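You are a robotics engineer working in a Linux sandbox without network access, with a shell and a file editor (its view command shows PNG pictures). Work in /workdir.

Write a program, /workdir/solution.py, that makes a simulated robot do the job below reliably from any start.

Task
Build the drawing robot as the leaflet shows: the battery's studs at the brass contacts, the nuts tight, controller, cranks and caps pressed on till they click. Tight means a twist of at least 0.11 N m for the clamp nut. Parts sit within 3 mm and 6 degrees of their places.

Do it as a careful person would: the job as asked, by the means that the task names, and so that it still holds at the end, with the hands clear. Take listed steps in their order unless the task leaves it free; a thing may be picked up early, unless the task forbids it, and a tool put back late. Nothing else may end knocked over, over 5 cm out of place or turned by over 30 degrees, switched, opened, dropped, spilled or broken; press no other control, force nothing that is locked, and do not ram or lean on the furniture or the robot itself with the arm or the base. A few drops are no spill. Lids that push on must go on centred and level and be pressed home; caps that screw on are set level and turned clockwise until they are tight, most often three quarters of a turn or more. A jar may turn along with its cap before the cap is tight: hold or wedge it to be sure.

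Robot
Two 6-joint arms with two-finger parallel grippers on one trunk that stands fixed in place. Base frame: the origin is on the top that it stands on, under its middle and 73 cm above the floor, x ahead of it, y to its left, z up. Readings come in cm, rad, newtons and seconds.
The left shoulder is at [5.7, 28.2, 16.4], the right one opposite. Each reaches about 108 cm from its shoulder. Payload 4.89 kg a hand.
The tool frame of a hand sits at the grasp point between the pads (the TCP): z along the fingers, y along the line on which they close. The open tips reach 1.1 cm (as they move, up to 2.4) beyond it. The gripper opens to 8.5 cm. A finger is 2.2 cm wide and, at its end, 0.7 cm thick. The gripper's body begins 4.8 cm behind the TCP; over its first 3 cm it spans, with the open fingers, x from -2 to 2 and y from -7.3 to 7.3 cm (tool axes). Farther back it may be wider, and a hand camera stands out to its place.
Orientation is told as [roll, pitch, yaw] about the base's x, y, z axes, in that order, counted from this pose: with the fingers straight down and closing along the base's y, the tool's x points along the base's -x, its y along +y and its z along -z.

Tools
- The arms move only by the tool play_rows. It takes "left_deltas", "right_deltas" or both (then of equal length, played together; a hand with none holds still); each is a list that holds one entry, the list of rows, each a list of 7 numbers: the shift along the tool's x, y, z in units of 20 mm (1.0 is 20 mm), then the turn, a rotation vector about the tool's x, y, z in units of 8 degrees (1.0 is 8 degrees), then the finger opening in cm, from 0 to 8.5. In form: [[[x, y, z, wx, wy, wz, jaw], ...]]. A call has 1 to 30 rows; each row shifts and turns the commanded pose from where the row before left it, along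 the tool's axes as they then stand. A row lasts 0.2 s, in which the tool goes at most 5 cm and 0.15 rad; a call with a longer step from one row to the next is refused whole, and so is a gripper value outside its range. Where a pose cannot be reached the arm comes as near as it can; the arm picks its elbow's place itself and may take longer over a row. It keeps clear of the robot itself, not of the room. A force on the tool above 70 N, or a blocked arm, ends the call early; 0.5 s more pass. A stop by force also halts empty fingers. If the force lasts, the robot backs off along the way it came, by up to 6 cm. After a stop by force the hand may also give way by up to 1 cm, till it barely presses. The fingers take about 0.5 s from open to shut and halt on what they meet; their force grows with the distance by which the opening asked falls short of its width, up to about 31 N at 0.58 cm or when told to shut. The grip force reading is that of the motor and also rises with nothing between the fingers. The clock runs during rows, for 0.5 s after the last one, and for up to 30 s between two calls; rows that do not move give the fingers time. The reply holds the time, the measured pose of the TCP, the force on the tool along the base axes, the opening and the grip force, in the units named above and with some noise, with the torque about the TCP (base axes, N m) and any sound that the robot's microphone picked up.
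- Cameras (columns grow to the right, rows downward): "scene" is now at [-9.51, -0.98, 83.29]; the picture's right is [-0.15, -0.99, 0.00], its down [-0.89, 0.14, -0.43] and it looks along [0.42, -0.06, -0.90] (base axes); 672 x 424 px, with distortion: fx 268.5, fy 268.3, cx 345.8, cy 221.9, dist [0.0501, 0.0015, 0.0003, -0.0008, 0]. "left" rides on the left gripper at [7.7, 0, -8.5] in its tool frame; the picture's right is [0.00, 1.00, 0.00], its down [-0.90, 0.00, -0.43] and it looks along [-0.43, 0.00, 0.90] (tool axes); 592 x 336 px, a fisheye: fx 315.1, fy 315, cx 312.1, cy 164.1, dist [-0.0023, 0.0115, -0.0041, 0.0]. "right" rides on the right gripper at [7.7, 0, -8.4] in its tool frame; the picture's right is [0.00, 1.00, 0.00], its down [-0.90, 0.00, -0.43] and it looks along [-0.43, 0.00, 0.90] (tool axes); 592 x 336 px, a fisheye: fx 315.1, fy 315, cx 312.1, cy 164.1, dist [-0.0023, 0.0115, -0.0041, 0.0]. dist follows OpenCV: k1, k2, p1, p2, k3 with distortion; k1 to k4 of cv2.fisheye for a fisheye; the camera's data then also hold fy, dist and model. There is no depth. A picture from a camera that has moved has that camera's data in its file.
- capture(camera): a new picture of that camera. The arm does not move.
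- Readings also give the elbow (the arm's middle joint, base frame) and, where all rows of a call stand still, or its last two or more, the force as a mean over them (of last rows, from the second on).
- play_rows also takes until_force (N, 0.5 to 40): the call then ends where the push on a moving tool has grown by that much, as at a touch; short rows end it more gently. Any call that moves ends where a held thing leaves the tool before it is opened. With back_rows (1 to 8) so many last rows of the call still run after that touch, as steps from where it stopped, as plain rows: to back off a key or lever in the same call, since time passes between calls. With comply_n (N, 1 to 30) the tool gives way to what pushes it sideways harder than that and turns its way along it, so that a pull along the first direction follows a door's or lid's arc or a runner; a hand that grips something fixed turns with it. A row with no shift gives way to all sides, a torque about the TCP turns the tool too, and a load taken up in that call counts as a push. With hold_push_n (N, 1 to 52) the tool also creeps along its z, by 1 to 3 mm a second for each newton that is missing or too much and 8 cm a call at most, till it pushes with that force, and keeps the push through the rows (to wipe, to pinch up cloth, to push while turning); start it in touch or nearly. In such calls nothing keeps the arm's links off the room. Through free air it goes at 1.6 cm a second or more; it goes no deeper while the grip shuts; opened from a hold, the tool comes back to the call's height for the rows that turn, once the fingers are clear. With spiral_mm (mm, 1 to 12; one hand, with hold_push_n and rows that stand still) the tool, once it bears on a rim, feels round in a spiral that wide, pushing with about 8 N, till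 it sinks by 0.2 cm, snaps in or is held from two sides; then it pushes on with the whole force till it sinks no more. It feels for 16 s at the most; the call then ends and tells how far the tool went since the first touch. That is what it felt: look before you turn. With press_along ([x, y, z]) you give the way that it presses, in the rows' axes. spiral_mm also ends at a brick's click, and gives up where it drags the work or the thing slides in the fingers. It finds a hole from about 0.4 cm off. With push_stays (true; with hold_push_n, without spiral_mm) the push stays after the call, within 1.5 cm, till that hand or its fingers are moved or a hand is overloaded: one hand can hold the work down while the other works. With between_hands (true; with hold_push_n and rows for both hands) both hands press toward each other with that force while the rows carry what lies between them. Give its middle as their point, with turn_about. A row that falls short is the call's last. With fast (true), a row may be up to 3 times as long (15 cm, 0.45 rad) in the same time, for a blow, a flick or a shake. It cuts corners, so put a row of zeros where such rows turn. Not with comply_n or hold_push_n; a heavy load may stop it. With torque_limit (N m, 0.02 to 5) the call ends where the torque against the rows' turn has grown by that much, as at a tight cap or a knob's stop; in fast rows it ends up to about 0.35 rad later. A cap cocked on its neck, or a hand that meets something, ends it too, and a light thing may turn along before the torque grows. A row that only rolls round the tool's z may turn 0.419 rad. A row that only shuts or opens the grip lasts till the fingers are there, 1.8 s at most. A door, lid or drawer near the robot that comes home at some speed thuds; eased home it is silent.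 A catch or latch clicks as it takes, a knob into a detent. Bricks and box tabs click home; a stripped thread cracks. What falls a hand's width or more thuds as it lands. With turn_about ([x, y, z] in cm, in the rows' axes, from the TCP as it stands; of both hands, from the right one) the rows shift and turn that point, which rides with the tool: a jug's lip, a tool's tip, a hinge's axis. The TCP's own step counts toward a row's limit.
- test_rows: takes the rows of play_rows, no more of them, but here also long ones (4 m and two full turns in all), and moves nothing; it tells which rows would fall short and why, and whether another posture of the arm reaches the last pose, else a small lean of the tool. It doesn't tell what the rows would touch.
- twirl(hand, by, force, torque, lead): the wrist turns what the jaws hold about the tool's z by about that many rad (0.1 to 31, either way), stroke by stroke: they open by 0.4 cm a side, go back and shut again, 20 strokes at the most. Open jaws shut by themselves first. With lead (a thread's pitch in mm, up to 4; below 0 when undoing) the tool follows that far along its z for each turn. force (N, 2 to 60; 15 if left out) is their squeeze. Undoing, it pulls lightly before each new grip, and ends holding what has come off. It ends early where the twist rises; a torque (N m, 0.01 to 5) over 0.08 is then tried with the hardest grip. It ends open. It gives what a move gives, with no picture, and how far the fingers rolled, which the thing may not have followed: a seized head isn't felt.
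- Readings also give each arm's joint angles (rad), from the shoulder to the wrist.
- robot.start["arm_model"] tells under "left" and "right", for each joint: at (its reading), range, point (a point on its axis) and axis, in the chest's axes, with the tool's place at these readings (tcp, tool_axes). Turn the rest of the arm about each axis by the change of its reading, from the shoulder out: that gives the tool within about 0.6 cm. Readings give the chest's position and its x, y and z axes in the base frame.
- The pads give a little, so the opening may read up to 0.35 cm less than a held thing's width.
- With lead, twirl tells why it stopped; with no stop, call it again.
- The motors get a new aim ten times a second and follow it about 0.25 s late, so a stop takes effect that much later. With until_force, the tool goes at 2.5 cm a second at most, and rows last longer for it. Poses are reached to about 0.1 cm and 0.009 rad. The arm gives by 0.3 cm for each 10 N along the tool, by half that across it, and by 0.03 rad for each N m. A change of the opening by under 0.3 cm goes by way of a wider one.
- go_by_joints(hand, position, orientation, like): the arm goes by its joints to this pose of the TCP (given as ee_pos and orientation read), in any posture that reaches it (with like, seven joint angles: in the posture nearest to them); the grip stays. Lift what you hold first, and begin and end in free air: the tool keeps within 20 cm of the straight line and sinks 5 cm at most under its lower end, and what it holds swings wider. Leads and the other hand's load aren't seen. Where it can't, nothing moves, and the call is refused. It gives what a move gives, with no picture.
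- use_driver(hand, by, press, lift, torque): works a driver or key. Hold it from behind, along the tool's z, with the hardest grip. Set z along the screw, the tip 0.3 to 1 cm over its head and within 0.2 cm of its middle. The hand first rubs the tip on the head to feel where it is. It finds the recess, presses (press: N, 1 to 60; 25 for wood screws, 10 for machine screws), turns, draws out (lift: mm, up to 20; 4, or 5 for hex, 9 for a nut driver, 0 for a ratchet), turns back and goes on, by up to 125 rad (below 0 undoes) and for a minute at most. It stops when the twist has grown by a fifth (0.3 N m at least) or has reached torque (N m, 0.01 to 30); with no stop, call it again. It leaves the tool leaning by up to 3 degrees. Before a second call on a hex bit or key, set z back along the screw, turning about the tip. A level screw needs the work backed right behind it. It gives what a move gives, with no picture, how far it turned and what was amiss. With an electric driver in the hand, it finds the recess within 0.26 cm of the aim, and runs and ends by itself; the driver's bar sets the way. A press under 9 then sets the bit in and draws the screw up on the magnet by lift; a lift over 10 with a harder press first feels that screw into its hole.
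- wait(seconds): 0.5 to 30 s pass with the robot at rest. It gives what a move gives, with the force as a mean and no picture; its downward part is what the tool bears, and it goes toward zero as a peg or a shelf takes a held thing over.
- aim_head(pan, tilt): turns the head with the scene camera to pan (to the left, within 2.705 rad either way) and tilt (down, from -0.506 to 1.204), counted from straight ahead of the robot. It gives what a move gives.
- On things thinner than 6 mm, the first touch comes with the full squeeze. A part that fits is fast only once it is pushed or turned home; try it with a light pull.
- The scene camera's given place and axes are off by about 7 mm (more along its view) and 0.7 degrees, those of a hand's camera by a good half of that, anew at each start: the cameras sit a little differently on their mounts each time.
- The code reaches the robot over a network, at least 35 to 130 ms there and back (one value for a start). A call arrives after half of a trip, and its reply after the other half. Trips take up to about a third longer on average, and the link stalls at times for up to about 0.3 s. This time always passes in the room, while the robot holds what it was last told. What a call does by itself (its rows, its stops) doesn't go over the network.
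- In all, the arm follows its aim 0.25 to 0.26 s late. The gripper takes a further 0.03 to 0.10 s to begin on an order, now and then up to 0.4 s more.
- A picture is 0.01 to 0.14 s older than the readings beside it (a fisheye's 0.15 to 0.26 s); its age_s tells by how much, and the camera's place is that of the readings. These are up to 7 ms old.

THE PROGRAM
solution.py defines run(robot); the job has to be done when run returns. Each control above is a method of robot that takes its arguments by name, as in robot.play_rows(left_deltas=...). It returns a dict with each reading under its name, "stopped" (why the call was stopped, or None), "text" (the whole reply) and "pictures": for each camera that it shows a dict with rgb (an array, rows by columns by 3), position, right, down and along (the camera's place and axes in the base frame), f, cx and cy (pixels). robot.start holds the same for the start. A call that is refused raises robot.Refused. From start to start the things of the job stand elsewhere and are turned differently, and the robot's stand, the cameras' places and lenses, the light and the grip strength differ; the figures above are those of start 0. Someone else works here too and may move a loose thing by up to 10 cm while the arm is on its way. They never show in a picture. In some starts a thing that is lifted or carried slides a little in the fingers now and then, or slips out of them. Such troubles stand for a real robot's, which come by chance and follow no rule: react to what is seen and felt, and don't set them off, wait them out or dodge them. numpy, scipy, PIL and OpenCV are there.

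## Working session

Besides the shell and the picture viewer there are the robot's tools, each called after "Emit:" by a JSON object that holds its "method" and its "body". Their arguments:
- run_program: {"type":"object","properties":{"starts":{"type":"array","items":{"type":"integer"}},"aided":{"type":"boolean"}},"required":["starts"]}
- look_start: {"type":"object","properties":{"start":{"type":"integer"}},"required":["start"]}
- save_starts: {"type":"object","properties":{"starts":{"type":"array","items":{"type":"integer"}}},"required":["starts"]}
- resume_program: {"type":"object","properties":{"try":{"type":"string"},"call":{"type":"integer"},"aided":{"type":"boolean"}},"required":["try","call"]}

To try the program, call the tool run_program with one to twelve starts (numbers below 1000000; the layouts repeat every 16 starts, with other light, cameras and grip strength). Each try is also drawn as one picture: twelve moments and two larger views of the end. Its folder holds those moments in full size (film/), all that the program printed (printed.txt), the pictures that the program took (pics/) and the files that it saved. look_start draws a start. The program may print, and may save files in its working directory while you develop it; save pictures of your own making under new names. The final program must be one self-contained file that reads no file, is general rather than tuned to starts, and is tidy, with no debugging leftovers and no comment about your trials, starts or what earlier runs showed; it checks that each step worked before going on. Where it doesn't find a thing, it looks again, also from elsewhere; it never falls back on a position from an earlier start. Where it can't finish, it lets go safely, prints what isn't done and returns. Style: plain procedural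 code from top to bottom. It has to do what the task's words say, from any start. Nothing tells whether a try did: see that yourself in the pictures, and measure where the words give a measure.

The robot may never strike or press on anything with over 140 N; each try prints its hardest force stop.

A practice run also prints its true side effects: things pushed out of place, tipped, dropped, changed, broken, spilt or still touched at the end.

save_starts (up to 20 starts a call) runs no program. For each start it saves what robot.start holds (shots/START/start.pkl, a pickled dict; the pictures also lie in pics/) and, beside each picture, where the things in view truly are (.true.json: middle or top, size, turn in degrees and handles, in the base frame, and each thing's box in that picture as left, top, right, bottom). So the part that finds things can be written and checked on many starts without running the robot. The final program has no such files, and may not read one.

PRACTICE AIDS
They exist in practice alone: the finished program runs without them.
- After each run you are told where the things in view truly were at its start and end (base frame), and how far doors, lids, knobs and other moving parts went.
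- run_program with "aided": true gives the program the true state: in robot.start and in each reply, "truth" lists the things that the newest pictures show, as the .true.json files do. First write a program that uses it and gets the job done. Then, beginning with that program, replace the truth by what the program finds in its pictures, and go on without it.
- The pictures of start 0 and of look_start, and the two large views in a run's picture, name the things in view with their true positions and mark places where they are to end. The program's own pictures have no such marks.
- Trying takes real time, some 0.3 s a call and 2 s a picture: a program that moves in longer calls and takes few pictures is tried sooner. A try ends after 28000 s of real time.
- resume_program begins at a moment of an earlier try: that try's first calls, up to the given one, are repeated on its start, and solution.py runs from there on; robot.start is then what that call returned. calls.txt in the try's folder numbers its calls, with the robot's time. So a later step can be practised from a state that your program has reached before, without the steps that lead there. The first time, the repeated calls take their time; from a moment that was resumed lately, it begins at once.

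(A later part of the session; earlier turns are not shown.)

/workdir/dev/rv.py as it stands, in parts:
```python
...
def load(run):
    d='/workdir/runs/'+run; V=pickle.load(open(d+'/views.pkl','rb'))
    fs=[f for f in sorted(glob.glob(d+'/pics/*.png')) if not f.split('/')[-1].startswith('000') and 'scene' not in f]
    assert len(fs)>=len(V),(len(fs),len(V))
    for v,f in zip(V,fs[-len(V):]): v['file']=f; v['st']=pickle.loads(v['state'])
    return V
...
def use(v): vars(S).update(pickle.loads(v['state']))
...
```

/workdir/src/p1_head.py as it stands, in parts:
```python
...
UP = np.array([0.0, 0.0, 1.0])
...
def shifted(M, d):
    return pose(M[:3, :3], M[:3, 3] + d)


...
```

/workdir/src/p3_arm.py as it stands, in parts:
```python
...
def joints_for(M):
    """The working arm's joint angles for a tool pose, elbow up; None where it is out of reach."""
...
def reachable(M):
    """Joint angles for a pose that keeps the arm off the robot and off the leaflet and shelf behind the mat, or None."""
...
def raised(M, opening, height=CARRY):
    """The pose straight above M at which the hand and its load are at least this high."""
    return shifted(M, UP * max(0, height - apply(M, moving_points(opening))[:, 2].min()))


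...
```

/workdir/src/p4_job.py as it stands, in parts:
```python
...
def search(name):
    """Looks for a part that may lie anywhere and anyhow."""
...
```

Emit:
{"method": "run_program", "body": {"starts": [6,11,12,14,33,20,21,23], "aided": true}}

```text
start 6: the program ran to its end; ended at 890 s after 487 calls; force stops 0; side effects: none; picture: runs/019_start6/film.png
truly, at the start (base frame, cm): blue servo middle [14.8, -7.1, 3.3], turned 45.0 degrees; blue link middle [4.9, -22.6, 1.4], turned -45.0 degrees; orange servo middle [38.2, 16.3, 3.3], turned 45.0 degrees; orange link middle [53.7, 26.2, 1.4], turned -45.0 degrees; servo bar middle [23.0, -31.5, 1.4], turned 45.0 degrees; elbow spacer middle [53.7, 16.3, 1.4], turned 45.0 degrees; drawing tile middle [52.3, 3.5, 1.5], turned 45.0 degrees; pen carriage middle [58.0, 10.6, 3.9], turned 45.0 degrees; plotter pen middle [62.9, 15.6, 5.6], turned 45.0 degrees; block battery middle [17.0, -26.9, 1.8], turned 135.0 degrees; plotter controller middle [27.2, -20.2, 1.7], turned 45.0 degrees; clamp nut middle [6.7, -13.1, 1.6], turned 45.0 degrees; clamp nut middle [44.2, 24.4, 1.6], turned 45.0 degrees; blue crank middle [19.6, -14.4, 2.3], turned 45.0 degrees; orange crank middle [45.5, 11.5, 2.8], turned 45.0 degrees; blue elbow cap middle [10.3, -18.7, 1.6], turned 45.0 degrees
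truly, at the end (base frame, cm): blue servo middle [26.4, 0.4, 4.2], turned 45.0 degrees; blue link middle [31.2, -5.6, 7.3], turned 0.0 degrees; orange servo middle [30.7, 4.7, 4.2], turned 45.0 degrees; orange link middle [36.7, -0.1, 8.3], turned -89.0 degrees; servo bar middle [27.6, 3.3, 5.9], turned 45.0 degrees; elbow spacer middle [36.6, 5.8, 7.2], turned 76.0 degrees; drawing tile middle [36.7, -5.7, 2.4], turned 45.0 degrees; pen carriage middle [36.7, -5.6, 6.0], turned 1.0 degrees; plotter pen middle [36.7, -5.6, 7.7], turned 75.0 degrees; block battery middle [41.2, -0.7, 2.7], turned 45.0 degrees; plotter controller middle [31.8, -10.1, 2.6], turned 45.0 degrees; clamp nut middle [23.4, -1.0, 7.1], turned 31.0 degrees; clamp nut middle [32.0, 7.6, 7.1], turned 33.0 degrees; blue crank middle [26.2, -2.8, 7.2], turned 46.0 degrees; orange crank middle [33.8, 4.9, 7.7], turned 45.0 degrees; blue elbow cap middle [25.3, -5.6, 8.5], turned 45.0 degrees

start 11: the program ran to its end; ended at 898 s after 466 calls; force stops 0; side effects: none; picture: runs/019_start11/film.png
truly, at the start (base frame, cm): blue servo middle [21.9, 0.0, 3.3], turned 45.0 degrees; blue link middle [12.0, -15.5, 1.4], turned -45.0 degrees; orange servo middle [45.3, 23.3, 3.3], turned 45.0 degrees; orange link middle [60.8, 33.3, 1.4], turned -45.0 degrees; servo bar middle [30.1, -24.4, 1.4], turned 45.0 degrees; elbow spacer middle [60.8, 23.3, 1.4], turned 45.0 degrees; drawing tile middle [59.4, 10.6, 1.5], turned 45.0 degrees; pen carriage middle [65.1, 17.7, 3.9], turned 45.0 degrees; plotter pen middle [70.0, 22.6, 5.6], turned 45.0 degrees; block battery middle [24.0, -19.8, 1.8], turned 135.0 degrees; plotter controller middle [34.3, -13.1, 1.7],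 turned 45.0 degrees; clamp nut middle [13.8, -6.0, 1.6], turned 45.0 degrees; clamp nut middle [51.3, 31.5, 1.6], turned 45.0 degrees; blue crank middle [26.6, -7.3, 2.3], turned 45.0 degrees; orange crank middle [52.6, 18.6, 2.8], turned 45.0 degrees; blue elbow cap middle [17.3, -11.7, 1.6], turned 45.0 degrees
truly, at the end (base frame, cm): blue servo middle [33.5, 7.5, 4.2], turned 45.0 degrees; blue link middle [38.2, 1.5, 7.3], turned -1.0 degrees; orange servo middle [37.7, 11.7, 4.2], turned 44.0 degrees; orange link middle [43.7, 6.8, 8.3], turned -89.0 degrees; servo bar middle [34.7, 10.4, 5.9], turned 45.0 degrees; elbow spacer middle [43.6, 12.8, 7.3], turned -42.0 degrees; drawing tile middle [43.8, 1.4, 2.4], turned 45.0 degrees; pen carriage middle [43.8, 1.3, 6.0], turned 1.0 degrees; plotter pen middle [69.9, 22.6, 5.6], turned 45.0 degrees; block battery middle [48.2, 6.3, 2.7], turned 45.0 degrees; plotter controller middle [38.9, -3.0, 2.6], turned 44.0 degrees; clamp nut middle [39.1, 14.7, 7.1], turned 32.0 degrees; clamp nut middle [30.5, 6.1, 7.1], turned 1.0 degrees; blue crank middle [33.3, 4.4, 7.2], turned 44.0 degrees; orange crank middle [40.9, 11.9, 7.7], turned 44.0 degrees; blue elbow cap middle [17.3, -11.7, 1.6], turned 45.0 degrees
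Stopped: there is no free spot for the pen. Not fitted: pen, orange cap, blue cap.

start 12: the program ran to its end; ended at 902 s after 506 calls; force stops 0; side effects: none; picture: runs/019_start12/film.png
truly, at the start (base frame, cm): blue servo middle [14.8, -7.1, 3.3], turned 45.0 degrees; blue link middle [4.9, -22.6, 1.4], turned -45.0 degrees; orange servo middle [38.2, 16.3, 3.3], turned 45.0 degrees; orange link middle [53.7, 26.2, 1.4], turned -45.0 degrees; servo bar middle [23.0, -31.5, 1.4], turned 45.0 degrees; elbow spacer middle [53.7, 16.3, 1.4], turned 45.0 degrees; drawing tile middle [52.3, 3.5, 1.5], turned 45.0 degrees; pen carriage middle [58.0, 10.6, 3.9], turned 45.0 degrees; plotter pen middle [62.9, 15.6, 5.6], turned 45.0 degrees; block battery middle [17.0, -26.9, 1.8], turned 135.0 degrees; plotter controller middle [27.2, -20.2, 1.7], turned 45.0 degrees; clamp nut middle [6.7, -13.1, 1.6], turned 45.0 degrees; clamp nut middle [44.2, 24.4, 1.6], turned 45.0 degrees; blue crank middle [19.6, -14.4, 2.3], turned 45.0 degrees; orange crank middle [45.5, 11.5, 2.8], turned 45.0 degrees; blue elbow cap middle [10.3, -18.7, 1.6], turned 45.0 degrees
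truly, at the end (base frame, cm): blue servo middle [26.4, 0.4, 4.2], turned 45.0 degrees; blue link middle [31.3, -5.6, 7.3], turned -1.0 degrees; orange servo middle [30.7, 4.7, 4.2], turned 45.0 degrees; orange link middle [36.7, -0.1, 8.3], turned -90.0 degrees; servo bar middle [27.8, 3.3, 5.9], turned -135.0 degrees; elbow spacer middle [36.6, 5.9, 7.2], turned 60.0 degrees; drawing tile middle [36.8, -5.7, 2.4], turned 45.0 degrees; pen carriage middle [36.8, -5.7, 6.0], turned 2.0 degrees; plotter pen middle [36.8, -5.7, 7.7], turned 76.0 degrees; block battery middle [41.1, -0.8, 2.7], turned 45.0 degrees; plotter controller middle [31.8, -10.1, 2.6], turned 45.0 degrees; clamp nut middle [23.4, -1.0, 7.1], turned 26.0 degrees; clamp nut middle [32.0, 7.7, 7.1], turned 26.0 degrees; blue crank middle [26.2, -2.7, 7.2], turned 45.0 degrees; orange crank middle [33.9, 4.9, 7.7], turned 45.0 degrees; blue elbow cap middle [25.3, -5.5, 8.5], turned 64.0 degrees

start 14: the program ran to its end; ended at 843 s after 463 calls; force stops 0; side effects: none; picture: runs/019_start14/film.png
truly, at the start (base frame, cm): blue servo middle [14.8, -7.1, 3.3], turned 45.0 degrees; blue link middle [4.9, -22.6, 1.4], turned -45.0 degrees; orange servo middle [38.2, 16.3, 3.3], turned 45.0 degrees; orange link middle [53.7, 26.2, 1.4], turned -45.0 degrees; servo bar middle [23.0, -31.5, 1.4], turned 45.0 degrees; elbow spacer middle [53.7, 16.3, 1.4], turned 45.0 degrees; drawing tile middle [52.3, 3.5, 1.5], turned 45.0 degrees; pen carriage middle [58.0, 10.6, 3.9], turned 45.0 degrees; plotter pen middle [62.9, 15.6, 5.6], turned 45.0 degrees; block battery middle [17.0, -26.9, 1.8], turned 135.0 degrees; plotter controller middle [27.2, -20.2, 1.7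], turned 45.0 degrees; clamp nut middle [6.7, -13.1, 1.6], turned 45.0 degrees; clamp nut middle [44.2, 24.4, 1.6], turned 45.0 degrees; blue crank middle [19.6, -14.4, 2.3], turned 45.0 degrees; orange crank middle [45.5, 11.5, 2.8], turned 45.0 degrees; blue elbow cap middle [10.3, -18.7, 1.6], turned 45.0 degrees
truly, at the end (base frame, cm): blue servo middle [26.4, 0.4, 4.2], turned 45.0 degrees; blue link middle [31.2, -5.6, 7.3], turned -1.0 degrees; orange servo middle [30.8, 4.6, 4.2], turned 44.0 degrees; orange link middle [36.8, -0.1, 8.3], turned -89.0 degrees; servo bar middle [27.7, 3.4, 5.9], turned -135.0 degrees; elbow spacer middle [36.7, 5.8, 7.2], turned 60.0 degrees; drawing tile middle [36.8, -5.7, 2.4], turned 45.0 degrees; pen carriage middle [36.8, -5.7, 6.0], turned 0.0 degrees; plotter pen middle [36.8, -5.8, 7.7], turned 106.0 degrees; block battery middle [41.2, -0.7, 2.7], turned 45.0 degrees; plotter controller middle [31.8, -10.1, 2.6], turned 44.0 degrees; clamp nut middle [23.4, -1.0, 7.1], turned 27.0 degrees; clamp nut middle [32.1, 7.7, 7.1], turned 29.0 degrees; blue crank middle [26.2, -2.7, 7.2], turned 45.0 degrees; orange crank middle [33.9, 4.9, 7.7], turned 44.0 degrees; blue elbow cap middle [25.2, -5.5, 8.5], turned 60.0 degrees

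start 33: the program ran to its end; ended at 888 s after 475 calls; force stops 0; side effects: none; picture: runs/019_start33/film.png
truly, at the start (base frame, cm): blue servo middle [42.4, -20.5, 3.3], turned 135.0 degrees; blue link middle [58.0, -30.4, 1.4], turned 45.0 degrees; orange servo middle [19.1, 2.8, 3.3], turned 135.0 degrees; orange link middle [9.2, 18.4, 1.4], turned 45.0 degrees; servo bar middle [66.8, -12.4, 1.4], turned 135.0 degrees; elbow spacer middle [19.1, 18.4, 1.4], turned 135.0 degrees; drawing tile middle [31.8, 17.0, 1.5], turned 135.0 degrees; pen carriage middle [24.7, 22.6, 3.9], turned 135.0 degrees; plotter pen middle [19.8, 27.6, 5.6], turned 135.0 degrees; block battery middle [62.2, -18.4, 1.8], turned -135.0 degrees; plotter controller middle [55.5, -8.1, 1.7], turned 135.0 degrees; clamp nut middle [48.4, -28.6, 1.6], turned 135.0 degrees; clamp nut middle [11.0, 8.8, 1.6], turned 135.0 degrees; blue crank middle [49.8, -15.8, 2.3], turned 135.0 degrees; orange crank middle [23.8, 10.2, 2.8], turned 135.0 degrees; blue elbow cap middle [54.1, -25.1, 1.6], turned 135.0 degrees
truly, at the end (base frame, cm): blue servo middle [34.9, -8.9, 4.2], turned 136.0 degrees; blue link middle [40.9, -4.1, 7.3], turned 89.0 degrees; orange servo middle [30.7, -4.6, 4.2], turned 134.0 degrees; orange link middle [35.5, 1.3, 8.3], turned 0.0 degrees; servo bar middle [31.9, -7.6, 5.9], turned 135.0 degrees; drawing tile middle [41.0, 1.5, 2.4], turned -135.0 degrees; pen carriage middle [41.0, 1.4, 6.0], turned 90.0 degrees; plotter pen middle [41.0, 1.5, 7.7], turned 75.0 degrees; block battery middle [36.0, 5.9, 2.7], turned 135.0 degrees; plotter controller middle [45.4, -3.5, 2.6], turned 136.0 degrees; clamp nut middle [27.6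, -3.3, 7.1], turned 90.0 degrees; clamp nut middle [36.3, -11.9, 7.1], turned 93.0 degrees; blue crank middle [38.1, -9.2, 7.2], turned 135.0 degrees; orange crank middle [30.4, -1.5, 7.7], turned 135.0 degrees; blue elbow cap middle [40.8, -10.1, 8.5], turned 105.0 degrees; orange elbow cap middle [29.4, 1.3, 9.5], turned 105.0 degrees

start 20: the program ran to its end; ended at 872 s after 494 calls; force stops 0; side effects: none; picture: runs/019_start20/film.png
truly, at the start (base frame, cm): blue servo middle [14.8, -7.1, 3.3], turned 45.0 degrees; blue link middle [4.9, -22.6, 1.4], turned -45.0 degrees; orange servo middle [38.2, 16.3, 3.3], turned 45.0 degrees; orange link middle [53.7, 26.2, 1.4], turned -45.0 degrees; servo bar middle [23.0, -31.5, 1.4], turned 45.0 degrees; elbow spacer middle [53.7, 16.3, 1.4], turned 45.0 degrees; drawing tile middle [52.3, 3.5, 1.5], turned 45.0 degrees; pen carriage middle [58.0, 10.6, 3.9], turned 45.0 degrees; plotter pen middle [62.9, 15.6, 5.6], turned 45.0 degrees; block battery middle [17.0, -26.9, 1.8], turned 135.0 degrees; plotter controller middle [27.2, -20.2, 1.7], turned 45.0 degrees; clamp nut middle [6.7, -13.1, 1.6], turned 45.0 degrees; clamp nut middle [44.2, 24.4, 1.6], turned 45.0 degrees; blue crank middle [19.6, -14.4, 2.3], turned 45.0 degrees; orange crank middle [45.5, 11.5, 2.8], turned 45.0 degrees; blue elbow cap middle [10.3, -18.7, 1.6], turned 45.0 degrees
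truly, at the end (base frame, cm): blue servo middle [26.4, 0.4, 4.2], turned 46.0 degrees; blue link middle [31.2, -5.6, 7.3], turned 0.0 degrees; orange servo middle [30.7, 4.7, 4.2], turned 44.0 degrees; orange link middle [36.7, -0.2, 8.3], turned -90.0 degrees; servo bar middle [27.7, 3.4, 5.9], turned 45.0 degrees; elbow spacer middle [36.6, 5.7, 7.2], turned 60.0 degrees; drawing tile middle [36.7, -5.7, 2.4], turned 45.0 degrees; pen carriage middle [36.7, -5.6, 6.0], turned -2.0 degrees; plotter pen middle [36.7, -5.7, 7.7], turned 30.0 degrees; block battery middle [41.1, -0.7, 2.7], turned 45.0 degrees; plotter controller middle [31.8, -10.1, 2.6], turned 45.0 degrees; clamp nut middle [32.0, 7.7, 7.1], turned -1.0 degrees; clamp nut middle [23.4, -1.0, 7.1], turned 29.0 degrees; blue crank middle [26.2, -2.8, 7.2], turned 45.0 degrees; orange crank middle [33.9, 4.9, 7.7], turned 44.0 degrees; blue elbow cap middle [25.2, -5.6, 8.5], turned 62.0 degrees

start 21: the program ran to its end; ended at 929 s after 520 calls; force stops 0; side effects: none; picture: runs/019_start21/film.png
truly, at the start (base frame, cm): blue servo middle [14.8, -7.1, 3.3], turned 45.0 degrees; blue link middle [4.9, -22.6, 1.4], turned -45.0 degrees; orange servo middle [38.2, 16.3, 3.3], turned 45.0 degrees; orange link middle [53.7, 26.2, 1.4], turned -45.0 degrees; servo bar middle [23.0, -31.5, 1.4], turned 45.0 degrees; elbow spacer middle [53.7, 16.3, 1.4], turned 45.0 degrees; drawing tile middle [52.3, 3.5, 1.5], turned 45.0 degrees; pen carriage middle [58.0, 10.6, 3.9], turned 45.0 degrees; plotter pen middle [62.9, 15.6, 5.6], turned 45.0 degrees; block battery middle [17.0, -26.9, 1.8], turned 135.0 degrees; plotter controller middle [27.2, -20.2, 1.7],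 turned 45.0 degrees; clamp nut middle [6.7, -13.1, 1.6], turned 45.0 degrees; clamp nut middle [44.2, 24.4, 1.6], turned 45.0 degrees; blue crank middle [19.6, -14.4, 2.3], turned 45.0 degrees; orange crank middle [45.5, 11.5, 2.8], turned 45.0 degrees; blue elbow cap middle [10.3, -18.7, 1.6], turned 45.0 degrees
truly, at the end (base frame, cm): blue servo middle [26.5, 0.3, 4.2], turned 45.0 degrees; blue link middle [31.2, -5.8, 7.3], turned -1.0 degrees; orange servo middle [30.8, 4.6, 4.2], turned 44.0 degrees; orange link middle [36.8, -0.3, 8.3], turned -89.0 degrees; servo bar middle [27.7, 3.3, 5.9], turned 45.0 degrees; elbow spacer middle [36.7, 5.7, 7.2], turned 59.0 degrees; drawing tile middle [36.8, -5.7, 2.4], turned 45.0 degrees; pen carriage middle [36.8, -5.9, 6.0], turned 46.0 degrees; plotter pen middle [36.8, -5.9, 7.7], turned 13.0 degrees; block battery middle [41.2, -0.8, 2.7], turned 45.0 degrees; plotter controller middle [31.8, -10.1, 2.6], turned 44.0 degrees; clamp nut middle [32.1, 7.6, 7.1], turned -25.0 degrees; clamp nut middle [23.5, -1.0, 7.1], turned 32.0 degrees; blue crank middle [26.2, -2.8, 7.2], turned 45.0 degrees; orange crank middle [33.9, 4.8, 7.7], turned 44.0 degrees; blue elbow cap middle [25.3, -5.6, 8.5], turned 11.0 degrees

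start 23: the program ran to its end; ended at 865 s after 465 calls; force stops 0; side effects: none; picture: runs/019_start23/film.png
truly, at the start (base frame, cm): blue servo middle [21.9, 0.0, 3.3], turned 45.0 degrees; blue link middle [12.0, -15.5, 1.4], turned -45.0 degrees; orange servo middle [45.3, 23.3, 3.3], turned 45.0 degrees; orange link middle [60.8, 33.3, 1.4], turned -45.0 degrees; servo bar middle [30.1, -24.4, 1.4], turned 45.0 degrees; elbow spacer middle [60.8, 23.3, 1.4], turned 45.0 degrees; drawing tile middle [59.4, 10.6, 1.5], turned 45.0 degrees; pen carriage middle [65.1, 17.7, 3.9], turned 45.0 degrees; plotter pen middle [70.0, 22.6, 5.6], turned 45.0 degrees; block battery middle [24.0, -19.8, 1.8], turned 135.0 degrees; plotter controller middle [34.3, -13.1, 1.7], turned 45.0 degrees; clamp nut middle [13.8, -6.0, 1.6], turned 45.0 degrees; clamp nut middle [51.3, 31.5, 1.6], turned 45.0 degrees; blue crank middle [26.6, -7.3, 2.3], turned 45.0 degrees; orange crank middle [52.6, 18.6, 2.8], turned 45.0 degrees; blue elbow cap middle [17.3, -11.7, 1.6], turned 45.0 degrees
truly, at the end (base frame, cm): blue servo middle [33.5, 7.4, 4.2], turned 46.0 degrees; blue link middle [38.3, 1.5, 7.3], turned 0.0 degrees; orange servo middle [37.9, 11.7, 4.2], turned 45.0 degrees; orange link middle [43.8, 7.0, 8.3], turned -90.0 degrees; servo bar middle [34.9, 10.3, 5.9], turned 45.0 degrees; elbow spacer middle [43.8, 12.9, 7.2], turned 60.0 degrees; drawing tile middle [43.9, 1.4, 2.4], turned 45.0 degrees; pen carriage middle [43.8, 1.5, 6.0], turned 0.0 degrees; plotter pen middle [43.7, 1.5, 7.7], turned 97.0 degrees; block battery middle [48.3, 6.3, 2.7], turned 45.0 degrees; plotter controller middle [38.9, -3.0, 2.6], turned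 45.0 degrees; clamp nut middle [39.2, 14.7, 7.1], turned 28.0 degrees; clamp nut middle [30.5, 6.1, 7.1], turned 29.0 degrees; blue crank middle [33.3, 4.3, 7.2], turned 45.0 degrees; orange crank middle [41.0, 12.0, 7.7], turned 45.0 degrees; blue elbow cap middle [32.3, 1.5, 8.5], turned 14.0 degrees
```

```bash
cd /workdir; tail -32 runs/019_start11/log.txt | grep -v FINAL | cut -c1-200; grep -h '!!!!\|search\|rescue\|set down\|TEST' runs/019_*/log.txt | cut -c1-150
```

```text
432 832s grip 0.96 [-0.   -0.02 -0.04] free 0.96 [ 0.   -0.03 -0.07] [ 0.01  0.   -0.  ] T[-0. -0. -0.] y-45 t0
434 835s == CHECKPOINT orange link over
435 835s grip 0.88 [0.05 0.05 0.12] free 0.87 [0.06 0.05 0.23] [ 0. -0. -0.] T[-0.  -0.  -0.2] y-89 t1
439 840s   hop [0. 0. 0.] False [0.06 0.17 0.05] [1.3, -0.3, 1.1] [0.03, -0.02, -0.03]
441 842s   hop [0. 0. 0.] False [-0.11 -0.04 -0.  ] [0.0, -0.2, 0.1] [0.02, -0.03, 0.0]
442 843s    level off [ 0.24 -0.14  0.33] F [0.9, 0.4, 0.2] T [0.05, -0.04, -0.04] jaw 1.18
443 844s    down off [ 0.21 -0.07  0.26] F [1.7, 1.2, 1.6] T [0.15, 0.0, -0.11] jaw 1.18
453 853s placed orange link 3 0.91 [   7.8     2.66    6.   -134.47] gap 0.31 free 0.95 dz 0.17 tilt 0.6 T[0.  0.1 0. ] y-89 t0
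453 853s   carriage 0.90 [ -0.16  -5.45   1.2  -45.21] T[ 0.  -0.1  0. ] y0 t0
453 853s == CHECKPOINT pen
455 856s grasp pen True lean 7 dir 0
456 856s measured 0.706 [33.43 -8.99 -0.88  0.  ] T[ 0. -0. -0.] y45 t0
459 862s closed 1.07 36.5 [-0.4, 0.0, 0.7]
460 862s grip 0.42 [ 0.   -0.01 -0.02] free 0.47 [-0.05 -0.04  0.11] [0.   0.01 0.  ] T[ 0.  0. -0.] y45 t0
460 862s !!!! no way
463 895s END ['tile', 'battery', 'controller', 'orange servo', 'blue servo', 'bar', 'first nut', 'second nut', 'orange crank', 'blue crank', 'spacer', 'carriage', 'blue link', 'orange link']
76 98s !!!! LOST battery 0.0 [ -17.23   -6.32    6.24 -179.58]
88 116s search battery 3 0.898 [-21.43  -6.58  -0.9  150.31] [(0.9, 0), (0.89, 0), (0.87, 0), (0.86, 180)] T[-0.   0.   0.1] y-165 t0
217 277s !!!! slid
244 454s !!!! slid
324 693s !!!! LOST spacer 0.01 [19.5  -0.08  7.65  6.3 ]
337 713s search spacer 3 0.888 [27.53 -2.2  -0.88 84.08] [(0.89, 0), (0.89, 0), (0.84, 1), (0.84, 0)] T[-0.   0.1 -0. ] y-4 t0
424 823s set down orange link lean 9 tilt 0 z 0.034 [ 15.79   1.65  -0.86 -89.94]
460 862s !!!! no way
64 85s !!!! slid
111 144s !!!! LOST orange servo 0.01 [10.35  7.64  6.11 -0.21]
123 161s search orange servo 3 0.881 [17.95  7.96 -0.83  0.68] [(0.88, 0), (0.88, 0), (0.87, 0), (0.87, 0)] T[-0. -0. -0.] y45 t0
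156 206s !!!! slid
200 278s !!!! slid
225 449s !!!! slid
20 25s    TEST  row 11 (row 11: the arm would meet the robot's body; short by 0.4 cm an [-0.173 -0.89   2.345  1.16   1.235  0.824]
192 234s !!!! slid
218 406s !!!! slid
191 238s !!!! slid
217 408s !!!! slid
72 91s !!!! not gripped -0.044
81 103s search battery 2 0.795 [-23.51 -10.23  -0.81  89.4 ] [(0.8, 5), (0.78, 0), (0.78, 0), (0.77, 4)] T[-0.   0.1  0. ] y135 t0
213 275s !!!! slid
242 454s !!!! slid
495 899s !!!! slid
173 234s !!!! slid
198 405s !!!! slid
343 715s !!!! LOST orange link 0.0 [ 29.75   8.46   6.22 -90.38]
349 722s search orange link 1 0.899 [ 34.71  10.87  -0.88 -90.05] [(0.9, 0), (0.88, 0), (0.87, 180), (0.61, 136)] T[-0.1 -0.   0. ] y-45 t0
358 743s set down orange link lean 9 tilt 0 z -0.001 [ 16.07   1.74  -0.89 -90.58]
394 782s !!!! slid
68 96s !!!! not gripped -0.027
80 114s search battery 3 0.879 [-22.79  -4.87  -0.87  92.73] [(0.88, 0), (0.88, 0), (0.85, 0), (0.84, 1)] T[-0.  -0.   0.1] y-133 t0
201 270s !!!! slid
229 445s !!!! slid
324 706s !!!! slid
398 792s    TEST row 13 (row 13: the arm would meet the robot's body; short by 7.1 cm and [ 0.067 -0.903  2.708  1.805  1.571 -2.029]
71 90s !!!! LOST battery 0.01 [-26.09  -6.61   6.17 112.6 ]
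75 92s    TEST  row 22 (row 22: the arm would meet the robot's body; short by 0.4 cm an [ 0.201 -0.947  2.578  1.562  1.635 -0.753]
76 92s    TEST  row 26, 27, 28, 29 (row 26: the arm would meet the robot's body; short  [ 0.23  -0.974  2.6    1.628  1.665 -1.599]
85 111s    TEST  row 1, 2, 3, 4, 5, 6, 7, 8, 9 (row 1: the arm would meet the robot's bo [ 0.28  -0.996  2.68   1.709  1.608  0.982]
88 114s search battery 3 0.867 [-29.    -6.14  -0.93  89.2 ] [(0.87, 0), (0.85, 2), (0.85, 0), (0.82, 1)] T[-0.   0.   0.1] y134 t0
165 216s !!!! slid
213 276s !!!! slid
240 447s !!!! slid
```

```bash
cd /workdir && cat > dev/st.py <<'EOF'
import sys,glob,re,numpy as np,collections
R=collections.defaultdict(list); G=collections.defaultdict(list)
for f in sorted(glob.glob('/workdir/runs/%s*/log.txt'%sys.argv[1])):
    cur=None
    for l in open(f):
        m=re.search(r'CHECKPOINT (.*?)( over)?$',l.strip())
        if m: cur=m.group(1)
        m=re.search(r'placed (.*?) (\d) ([\d.]+) \[.*gap ([\d.]+) free ([\d.]+) dz ([-\d.]+) tilt ([\d.]+)',l)
        if m: R[m.group(1)].append([float(x) for x in m.groups()[1:]])
        m=re.search(r'grip ([\d.]+) .* free ([\d.]+)',l)
        if m: G[cur].append([float(x) for x in m.groups()])
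for k,v in R.items():
    v=np.array(v); g=np.array(G[k])
    print('%-13s n%d views>=%d share %.2f-%.2f gap<=%.2f free>=%.2f dz %.2f..%.2f tilt<=%.1f | grip %.2f-%.2f gain<=%.2f'%(k,len(v),v[:,0].min(),v[:,1].min(),v[:,1].max(),v[:,2].max(),v[:,3].min(),v[:,4].min(),v[:,4].max(),v[:,5].max(),g[:,0].min(),g[:,0].max(),(g[:,1]-g[:,0]).max()))
EOF
python3 dev/st.py 019
```

```text
tile          n8 views>=3 share 0.85-0.93 gap<=0.18 free>=0.85 dz -0.00..0.09 tilt<=1.5 | grip 0.63-1.00 gain<=0.26
battery       n8 views>=3 share 0.79-0.91 gap<=0.14 free>=0.74 dz 0.01..0.19 tilt<=5.3 | grip 0.33-0.96 gain<=0.60
controller    n8 views>=3 share 0.92-0.96 gap<=0.09 free>=0.94 dz 0.02..0.08 tilt<=1.4 | grip 0.77-0.99 gain<=0.13
orange servo  n8 views>=3 share 0.86-0.93 gap<=0.10 free>=0.87 dz 0.02..0.07 tilt<=1.3 | grip 0.67-0.98 gain<=0.23
blue servo    n8 views>=3 share 0.88-0.96 gap<=0.11 free>=0.91 dz -0.03..0.07 tilt<=1.4 | grip 0.26-0.96 gain<=0.70
bar           n8 views>=3 share 0.87-0.94 gap<=0.17 free>=0.90 dz 0.08..0.12 tilt<=2.3 | grip 0.72-1.00 gain<=0.11
first nut     n8 views>=3 share 0.72-0.80 gap<=0.11 free>=0.74 dz 0.02..0.11 tilt<=3.3 | grip 0.34-0.75 gain<=0.58
second nut    n8 views>=3 share 0.63-0.73 gap<=0.13 free>=0.71 dz 0.04..0.16 tilt<=4.6 | grip 0.40-0.83 gain<=0.60
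orange crank  n8 views>=3 share 0.94-0.98 gap<=0.06 free>=0.94 dz 0.01..0.10 tilt<=2.8 | grip 0.89-1.00 gain<=0.05
blue crank    n8 views>=3 share 0.94-0.98 gap<=0.08 free>=0.96 dz 0.04..0.12 tilt<=1.6 | grip 0.92-1.00 gain<=0.04
spacer        n8 views>=3 share 0.86-0.97 gap<=0.19 free>=0.87 dz 0.00..0.09 tilt<=2.1 | grip 0.87-1.00 gain<=0.13
carriage      n8 views>=3 share 0.88-0.93 gap<=0.17 free>=0.89 dz -0.01..0.07 tilt<=0.9 | grip 0.46-0.97 gain<=0.47
blue link     n8 views>=3 share 0.94-0.98 gap<=0.22 free>=0.96 dz 0.03..0.12 tilt<=1.7 | grip 0.82-0.99 gain<=0.07
orange link   n8 views>=3 share 0.89-0.98 gap<=0.31 free>=0.90 dz 0.03..0.17 tilt<=2.7 | grip 0.78-0.99 gain<=0.05
pen           n7 views>=3 share 0.64-0.89 gap<=0.18 free>=0.68 dz -0.02..0.16 tilt<=1.4 | grip 0.40-0.91 gain<=0.28
orange cap    n7 views>=3 share 0.33-0.93 gap<=0.17 free>=0.74 dz 0.00..0.18 tilt<=1.3 | grip 0.00-1.00 gain<=0.15
blue cap      n7 views>=3 share 0.81-0.97 gap<=0.21 free>=0.83 dz -0.00..0.13 tilt<=2.3 | grip 0.00-1.00 gain<=0.26
```

```bash
cd /workdir && grep -B3 'not gripped' runs/019_*/log.txt | cut -c1-170 | sed 's/runs.019_//'; grep -B1 '!!!! slid' runs/019_*/log.txt | grep grip | sed 's/runs.019_//; s/.log.txt//' | tr -s ' ' | cut -c1-150; grep -B3 'grip 0.00' runs/019_*/log.txt | grep 'grasp\|grip 0.00'| sed 's/runs.019_//; s/.log.txt//' | tr -s ' ' | cut -c1-120
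```

```text
start21/log.txt-67 84s grasp battery True lean 12 dir 1
start21/log.txt-68 84s measured 0.85 [-29.02  -6.62  -0.88  90.49] T[0.  0.1 0.1] y135 t0
start21/log.txt-71 90s closed 0.0 25.8 [-0.2, -0.1, -0.5]
start21/log.txt:72 91s !!!! not gripped -0.044
--
start33/log.txt-64 89s grasp battery True lean 0 dir 5
start33/log.txt-65 89s measured 0.803 [-29.    -6.56  -0.88  90.26] T[-0.1 -0.   0.1] y-135 t0
start33/log.txt-67 94s closed 0.0 29.4 [0.3, 0.4, -0.4]
start33/log.txt:68 96s !!!! not gripped -0.027
start11-217 277s grip 0.46 [-0. 0. -0.09] free 0.83 [-0.05 -0.02 -0.04] [ 0. 0. -0.] T[-0.2 -0.1 0. ] y45 t1
start11-244 454s grip 0.50 [-0. -0. -0.02] free 1.00 [-0.01 -0.04 -0. ] [ 0. -0. -0.] T[-0.1 -0.1 0.1] y45 t1
start12-64 85s grip 0.33 [-0.02 0.02 -0.08] free 0.93 [-0.14 0.04 -0.09] [0.01 0.05 0.02] T[ 0.1 -0.2 -0.1] y44 t0
start12-156 206s grip 0.37 [-0. 0. -0.] free 0.79 [ 0.08 -0.17 0.68] [ 0.06 -0.08 -0.02] T[-0.3 0.1 -0.9] y45 t8
start12-200 278s grip 0.50 [-0.01 -0. -0.21] free 0.95 [-0.12 -0. -0.11] [ 0. 0. -0.] T[-0. -0.1 0. ] y45 t4
start12-225 449s grip 0.49 [-0. -0. -0.11] free 1.00 [-0.07 0.01 -0.06] [ 0. -0. 0.] T[-0.1 -0. 0. ] y45 t4
start14-192 234s grip 0.34 [-0. -0. -0.04] free 0.74 [-0. -0.05 -0.04] [-0.01 0. -0. ] T[0. 0. 0.1] y45 t0
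start14-218 406s grip 0.51 [-0. 0. -0.05] free 1.00 [ 0.01 -0.03 0. ] [-0. 0. 0.] T[ 0. 0.1 -0. ] y45 t0
start20-191 238s grip 0.46 [-0. -0. -0.09] free 1.00 [-0.04 0.04 -0.02] [ 0. -0. 0.] T[-0. 0. 0.] y45 t2
start20-217 408s grip 0.53 [-0. 0. -0.09] free 1.00 [-0.06 0.01 -0.03] [ 0. -0. 0.] T[-0. -0. 0.] y45 t2
start21-213 275s grip 0.51 [-0. -0. 0.01] free 1.00 [ 0.01 -0.08 0.01] [-0. 0. -0.] T[-0.1 -0. 0. ] y45 t0
start21-242 454s grip 0.40 [-0. -0. 0.] free 1.00 [ 0.02 -0.05 0.01] [-0.01 -0. 0. ] T[-0. -0. 0.] y45 t0
start21-495 899s grip 0.48 [ 0.01 -0.01 -0.16] free 0.68 [-0.07 -0.07 -0.1 ] [-0.01 0. -0. ] T[-0. 0. -0.] y44 t1
start23-173 234s grip 0.54 [-0. 0. -0.08] free 0.94 [-0.05 -0.03 -0.05] [0. 0. 0.] T[-0.1 -0. 0. ] y45 t2
start23-198 405s grip 0.41 [-0. -0. -0.11] free 0.90 [-0.07 -0.05 -0.05] [ 0. 0. -0.] T[-0. 0. 0.] y45 t1
start23-394 782s grip 0.50 [ 0.01 -0.01 -0.07] free 0.78 [ 0.08 -0.03 0.03] [0. 0.02 0. ] T[ 0.1 0.1 -0.1] y45 t0
start33-201 270s grip 0.42 [-0. 0. -0.13] free 1.00 [-0.06 0.08 -0.05] [ 0. -0. 0.] T[ 0. 0. -0.] y135 t1
start33-229 445s grip 0.54 [-0. 0. -0.02] free 0.94 [0.01 0.09 0.03] [ 0. -0. -0.] T[-0.1 0. -0. ] y135 t0
start33-324 706s grip 0.46 [0. 0.03 0.04] free 0.93 [-0.14 0.11 -0.09] [ 0. -0.04 -0. ] T[-0.1 0. 0.1] y135 t0
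start6-165 216s grip 0.26 [-0.01 -0.01 -0.01] free 0.96 [-0.17 -0.05 0.03] [ 0.01 0.08 -0. ] T[-0.2 0.2 -0. ] y45 t0
start6-213 276s grip 0.38 [-0. -0. -0.03] free 0.89 [-0. -0.12 -0. ] [-0. -0. -0.] T[-0. 0.1 -0. ] y45 t0
start6-240 447s grip 0.49 [-0. -0. -0.01] free 1.00 [-0. -0.08 -0.01] [-0. 0. 0.] T[-0. -0.1 0. ] y45 t0
start20:454 827s grip 0.00 [0. 0. 0.] free 0.00 [0. 0. 0.] [ 0. 0. -0.] T-
start20:476 854s grip 0.00 [0. 0. 0.] free 0.00 [0. 0. 0.] [ 0. -0. -0.] T[-0. -0.1 -0. ] y61 t4
start21:498 902s grip 0.00 [ 0. -0. -0.] free 0.00 [ 0. -0. -0.] [ 0. -0. -0.] T[-0.1 0. 0.1] y14 t0
start23:420 817s grip 0.00 [-0. 0. 0.] free 0.00 [-0. 0. 0.] [-0. 0. 0.] T-
start33:433 841s grip 0.00 [ 0. -0. 0.] free 0.00 [ 0. -0. 0.] [ 0. 0. -0.] T-
start6:445 841s grip 0.00 [0. 0. 0.] free 0.00 [0. 0. 0.] [-0. -0. 0.] T-
```

```bash
cd /workdir/dev && cat > t51.py <<'EOF'
from rv import *
V=load('019_start11'); v=[v for v in V if v['call']==460][0]; use(v)
T=v['tool']; q=joints_for(T); print('q',q)
for dz in range(0,12): print(dz, joints_for(shifted(T,UP*dz)), reachable(shifted(T,UP*dz)) is not None)
print(raised(T,1.0)[2,3]-T[2,3])
EOF
python3 t51.py
```

```text
q None
0 None False
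1 None False
2 None False
3 None False
4 None False
5 None False
6 None False
7 None False
8 None False
9 None False
10 None False
11 None False
6.100137247121754
```

```bash
cd /workdir/dev && cat bench.py | head -30; cat t49.py
```

```text
# offline benchmark on recorded views: python3 bench.py kind [glob]
from rv import *
import multiprocessing as mp, re
cv2.setNumThreads(1)
TN={'tile': 'drawing tile', 'battery': 'block battery', 'controller': 'plotter controller', 'bar': 'servo bar', 'first nut': 'clamp nut', 'second nut': 'clamp nut',
               'spacer': 'elbow spacer', 'carriage': 'pen carriage', 'pen': 'plotter pen', 'orange cap': 'orange elbow cap', 'blue cap': 'blue elbow cap'}
def tgap(truth,name,M):
    body=corners(SHAPES[name]); c=apply(M,(body.min(0)+body.max(0))/2)
    ts=[t for t in truth or [] if t['name']==TN.get(name,name)]
    if not ts: return None
    t=min(ts,key=lambda t:norm(c-t['centre']))
    return np.r_[t['centre']-c, np.degrees(wrap(np.radians(t['yaw'])-yaw_of(M)))]
def lines(run):
    return [l.split() for l in open(f'/workdir/runs/{run}/log.txt')]
def job(a):
    kind,run=a; V=load(run); out=[]; L=lines(run); byc={v['call']:v for v in V}
    if kind=='pre':
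        name=None; n={}
        for l in L:
            if l[2]=='grasp': name=' '.join(l[3:l.index('lean')-1])
            if l[2]=='measured' and int(l[0]) in byc:
                n[name]=n.get(name,0)+1
                if n[name]>3: continue
                v=byc[int(l[0])]; use(v); w=view_of(v)
                M,s=measure(w,name,S.world[name]); out.append((run,v['call'],name,s,tgap(v['truth'],name,M),tgap(v['truth'],name,S.world[name])))
    if kind=='held':
        n={}
        for v in V:
            name=v['st']['held']
            if name:
from rv import *
from bench import TN,tgap
import multiprocessing as mp
cv2.setNumThreads(1)
SETS=[None,(0.01,0.02,0.05),(0.01,0.02,0.15),(0.02,0.02,0.1),(0.02,0.02,0.2)]
def job(run):
    V=load(run); out=[]; prev=None
    for v in V:
        n=v['st']['held']
        if not n: prev=None; continue
        use(v); w=view_of(v)
        if prev!=n: Gs=[S.grip]*len(SETS); k=0
        prev=n; k+=1
        if k>2: continue
        es=[]
        for i,sg in enumerate(SETS):
            P=w.tool@Gs[i]
            if sg:
                M,s=fit([w],n,P,(*sg,0.002,0.002,0.02*(PARTS[n].alike>0)))
                if s>0.4: P=M; Gs=Gs[:i]+[inv(w.tool)@M]+Gs[i+1:]
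            g=tgap(v['truth'],n,P)
            if g is not None: es.append(w.tool[:3,:3].T@g[:3])
        if es and norm(es[0])<1.2 and not (run.endswith('14') and n=='tile'): out.append((n,k,np.array(es),run,v['call']))
    return out
if __name__=='__main__':
    runs=sorted(os.path.basename(d) for d in glob.glob('/workdir/runs/01[56]_*'))
    with mp.Pool(2) as p: R=sum(p.map(job,runs,1),[])
    pickle.dump(R,open('t49.pkl','wb'))
    print(SETS)
    for n in PARTS:
        E=np.array([r[2] for r in R if r[0]==n and r[1]==2])
        if len(E): print('%-12s'%n[:12],' | '.join('x%+.2f %.2f z%+.2f %.2f'%(E[:,i,0].mean(),E[:,i,0].std(),E[:,i,2].mean(),E[:,i,2].std()) for i in range(len(SETS))))
```

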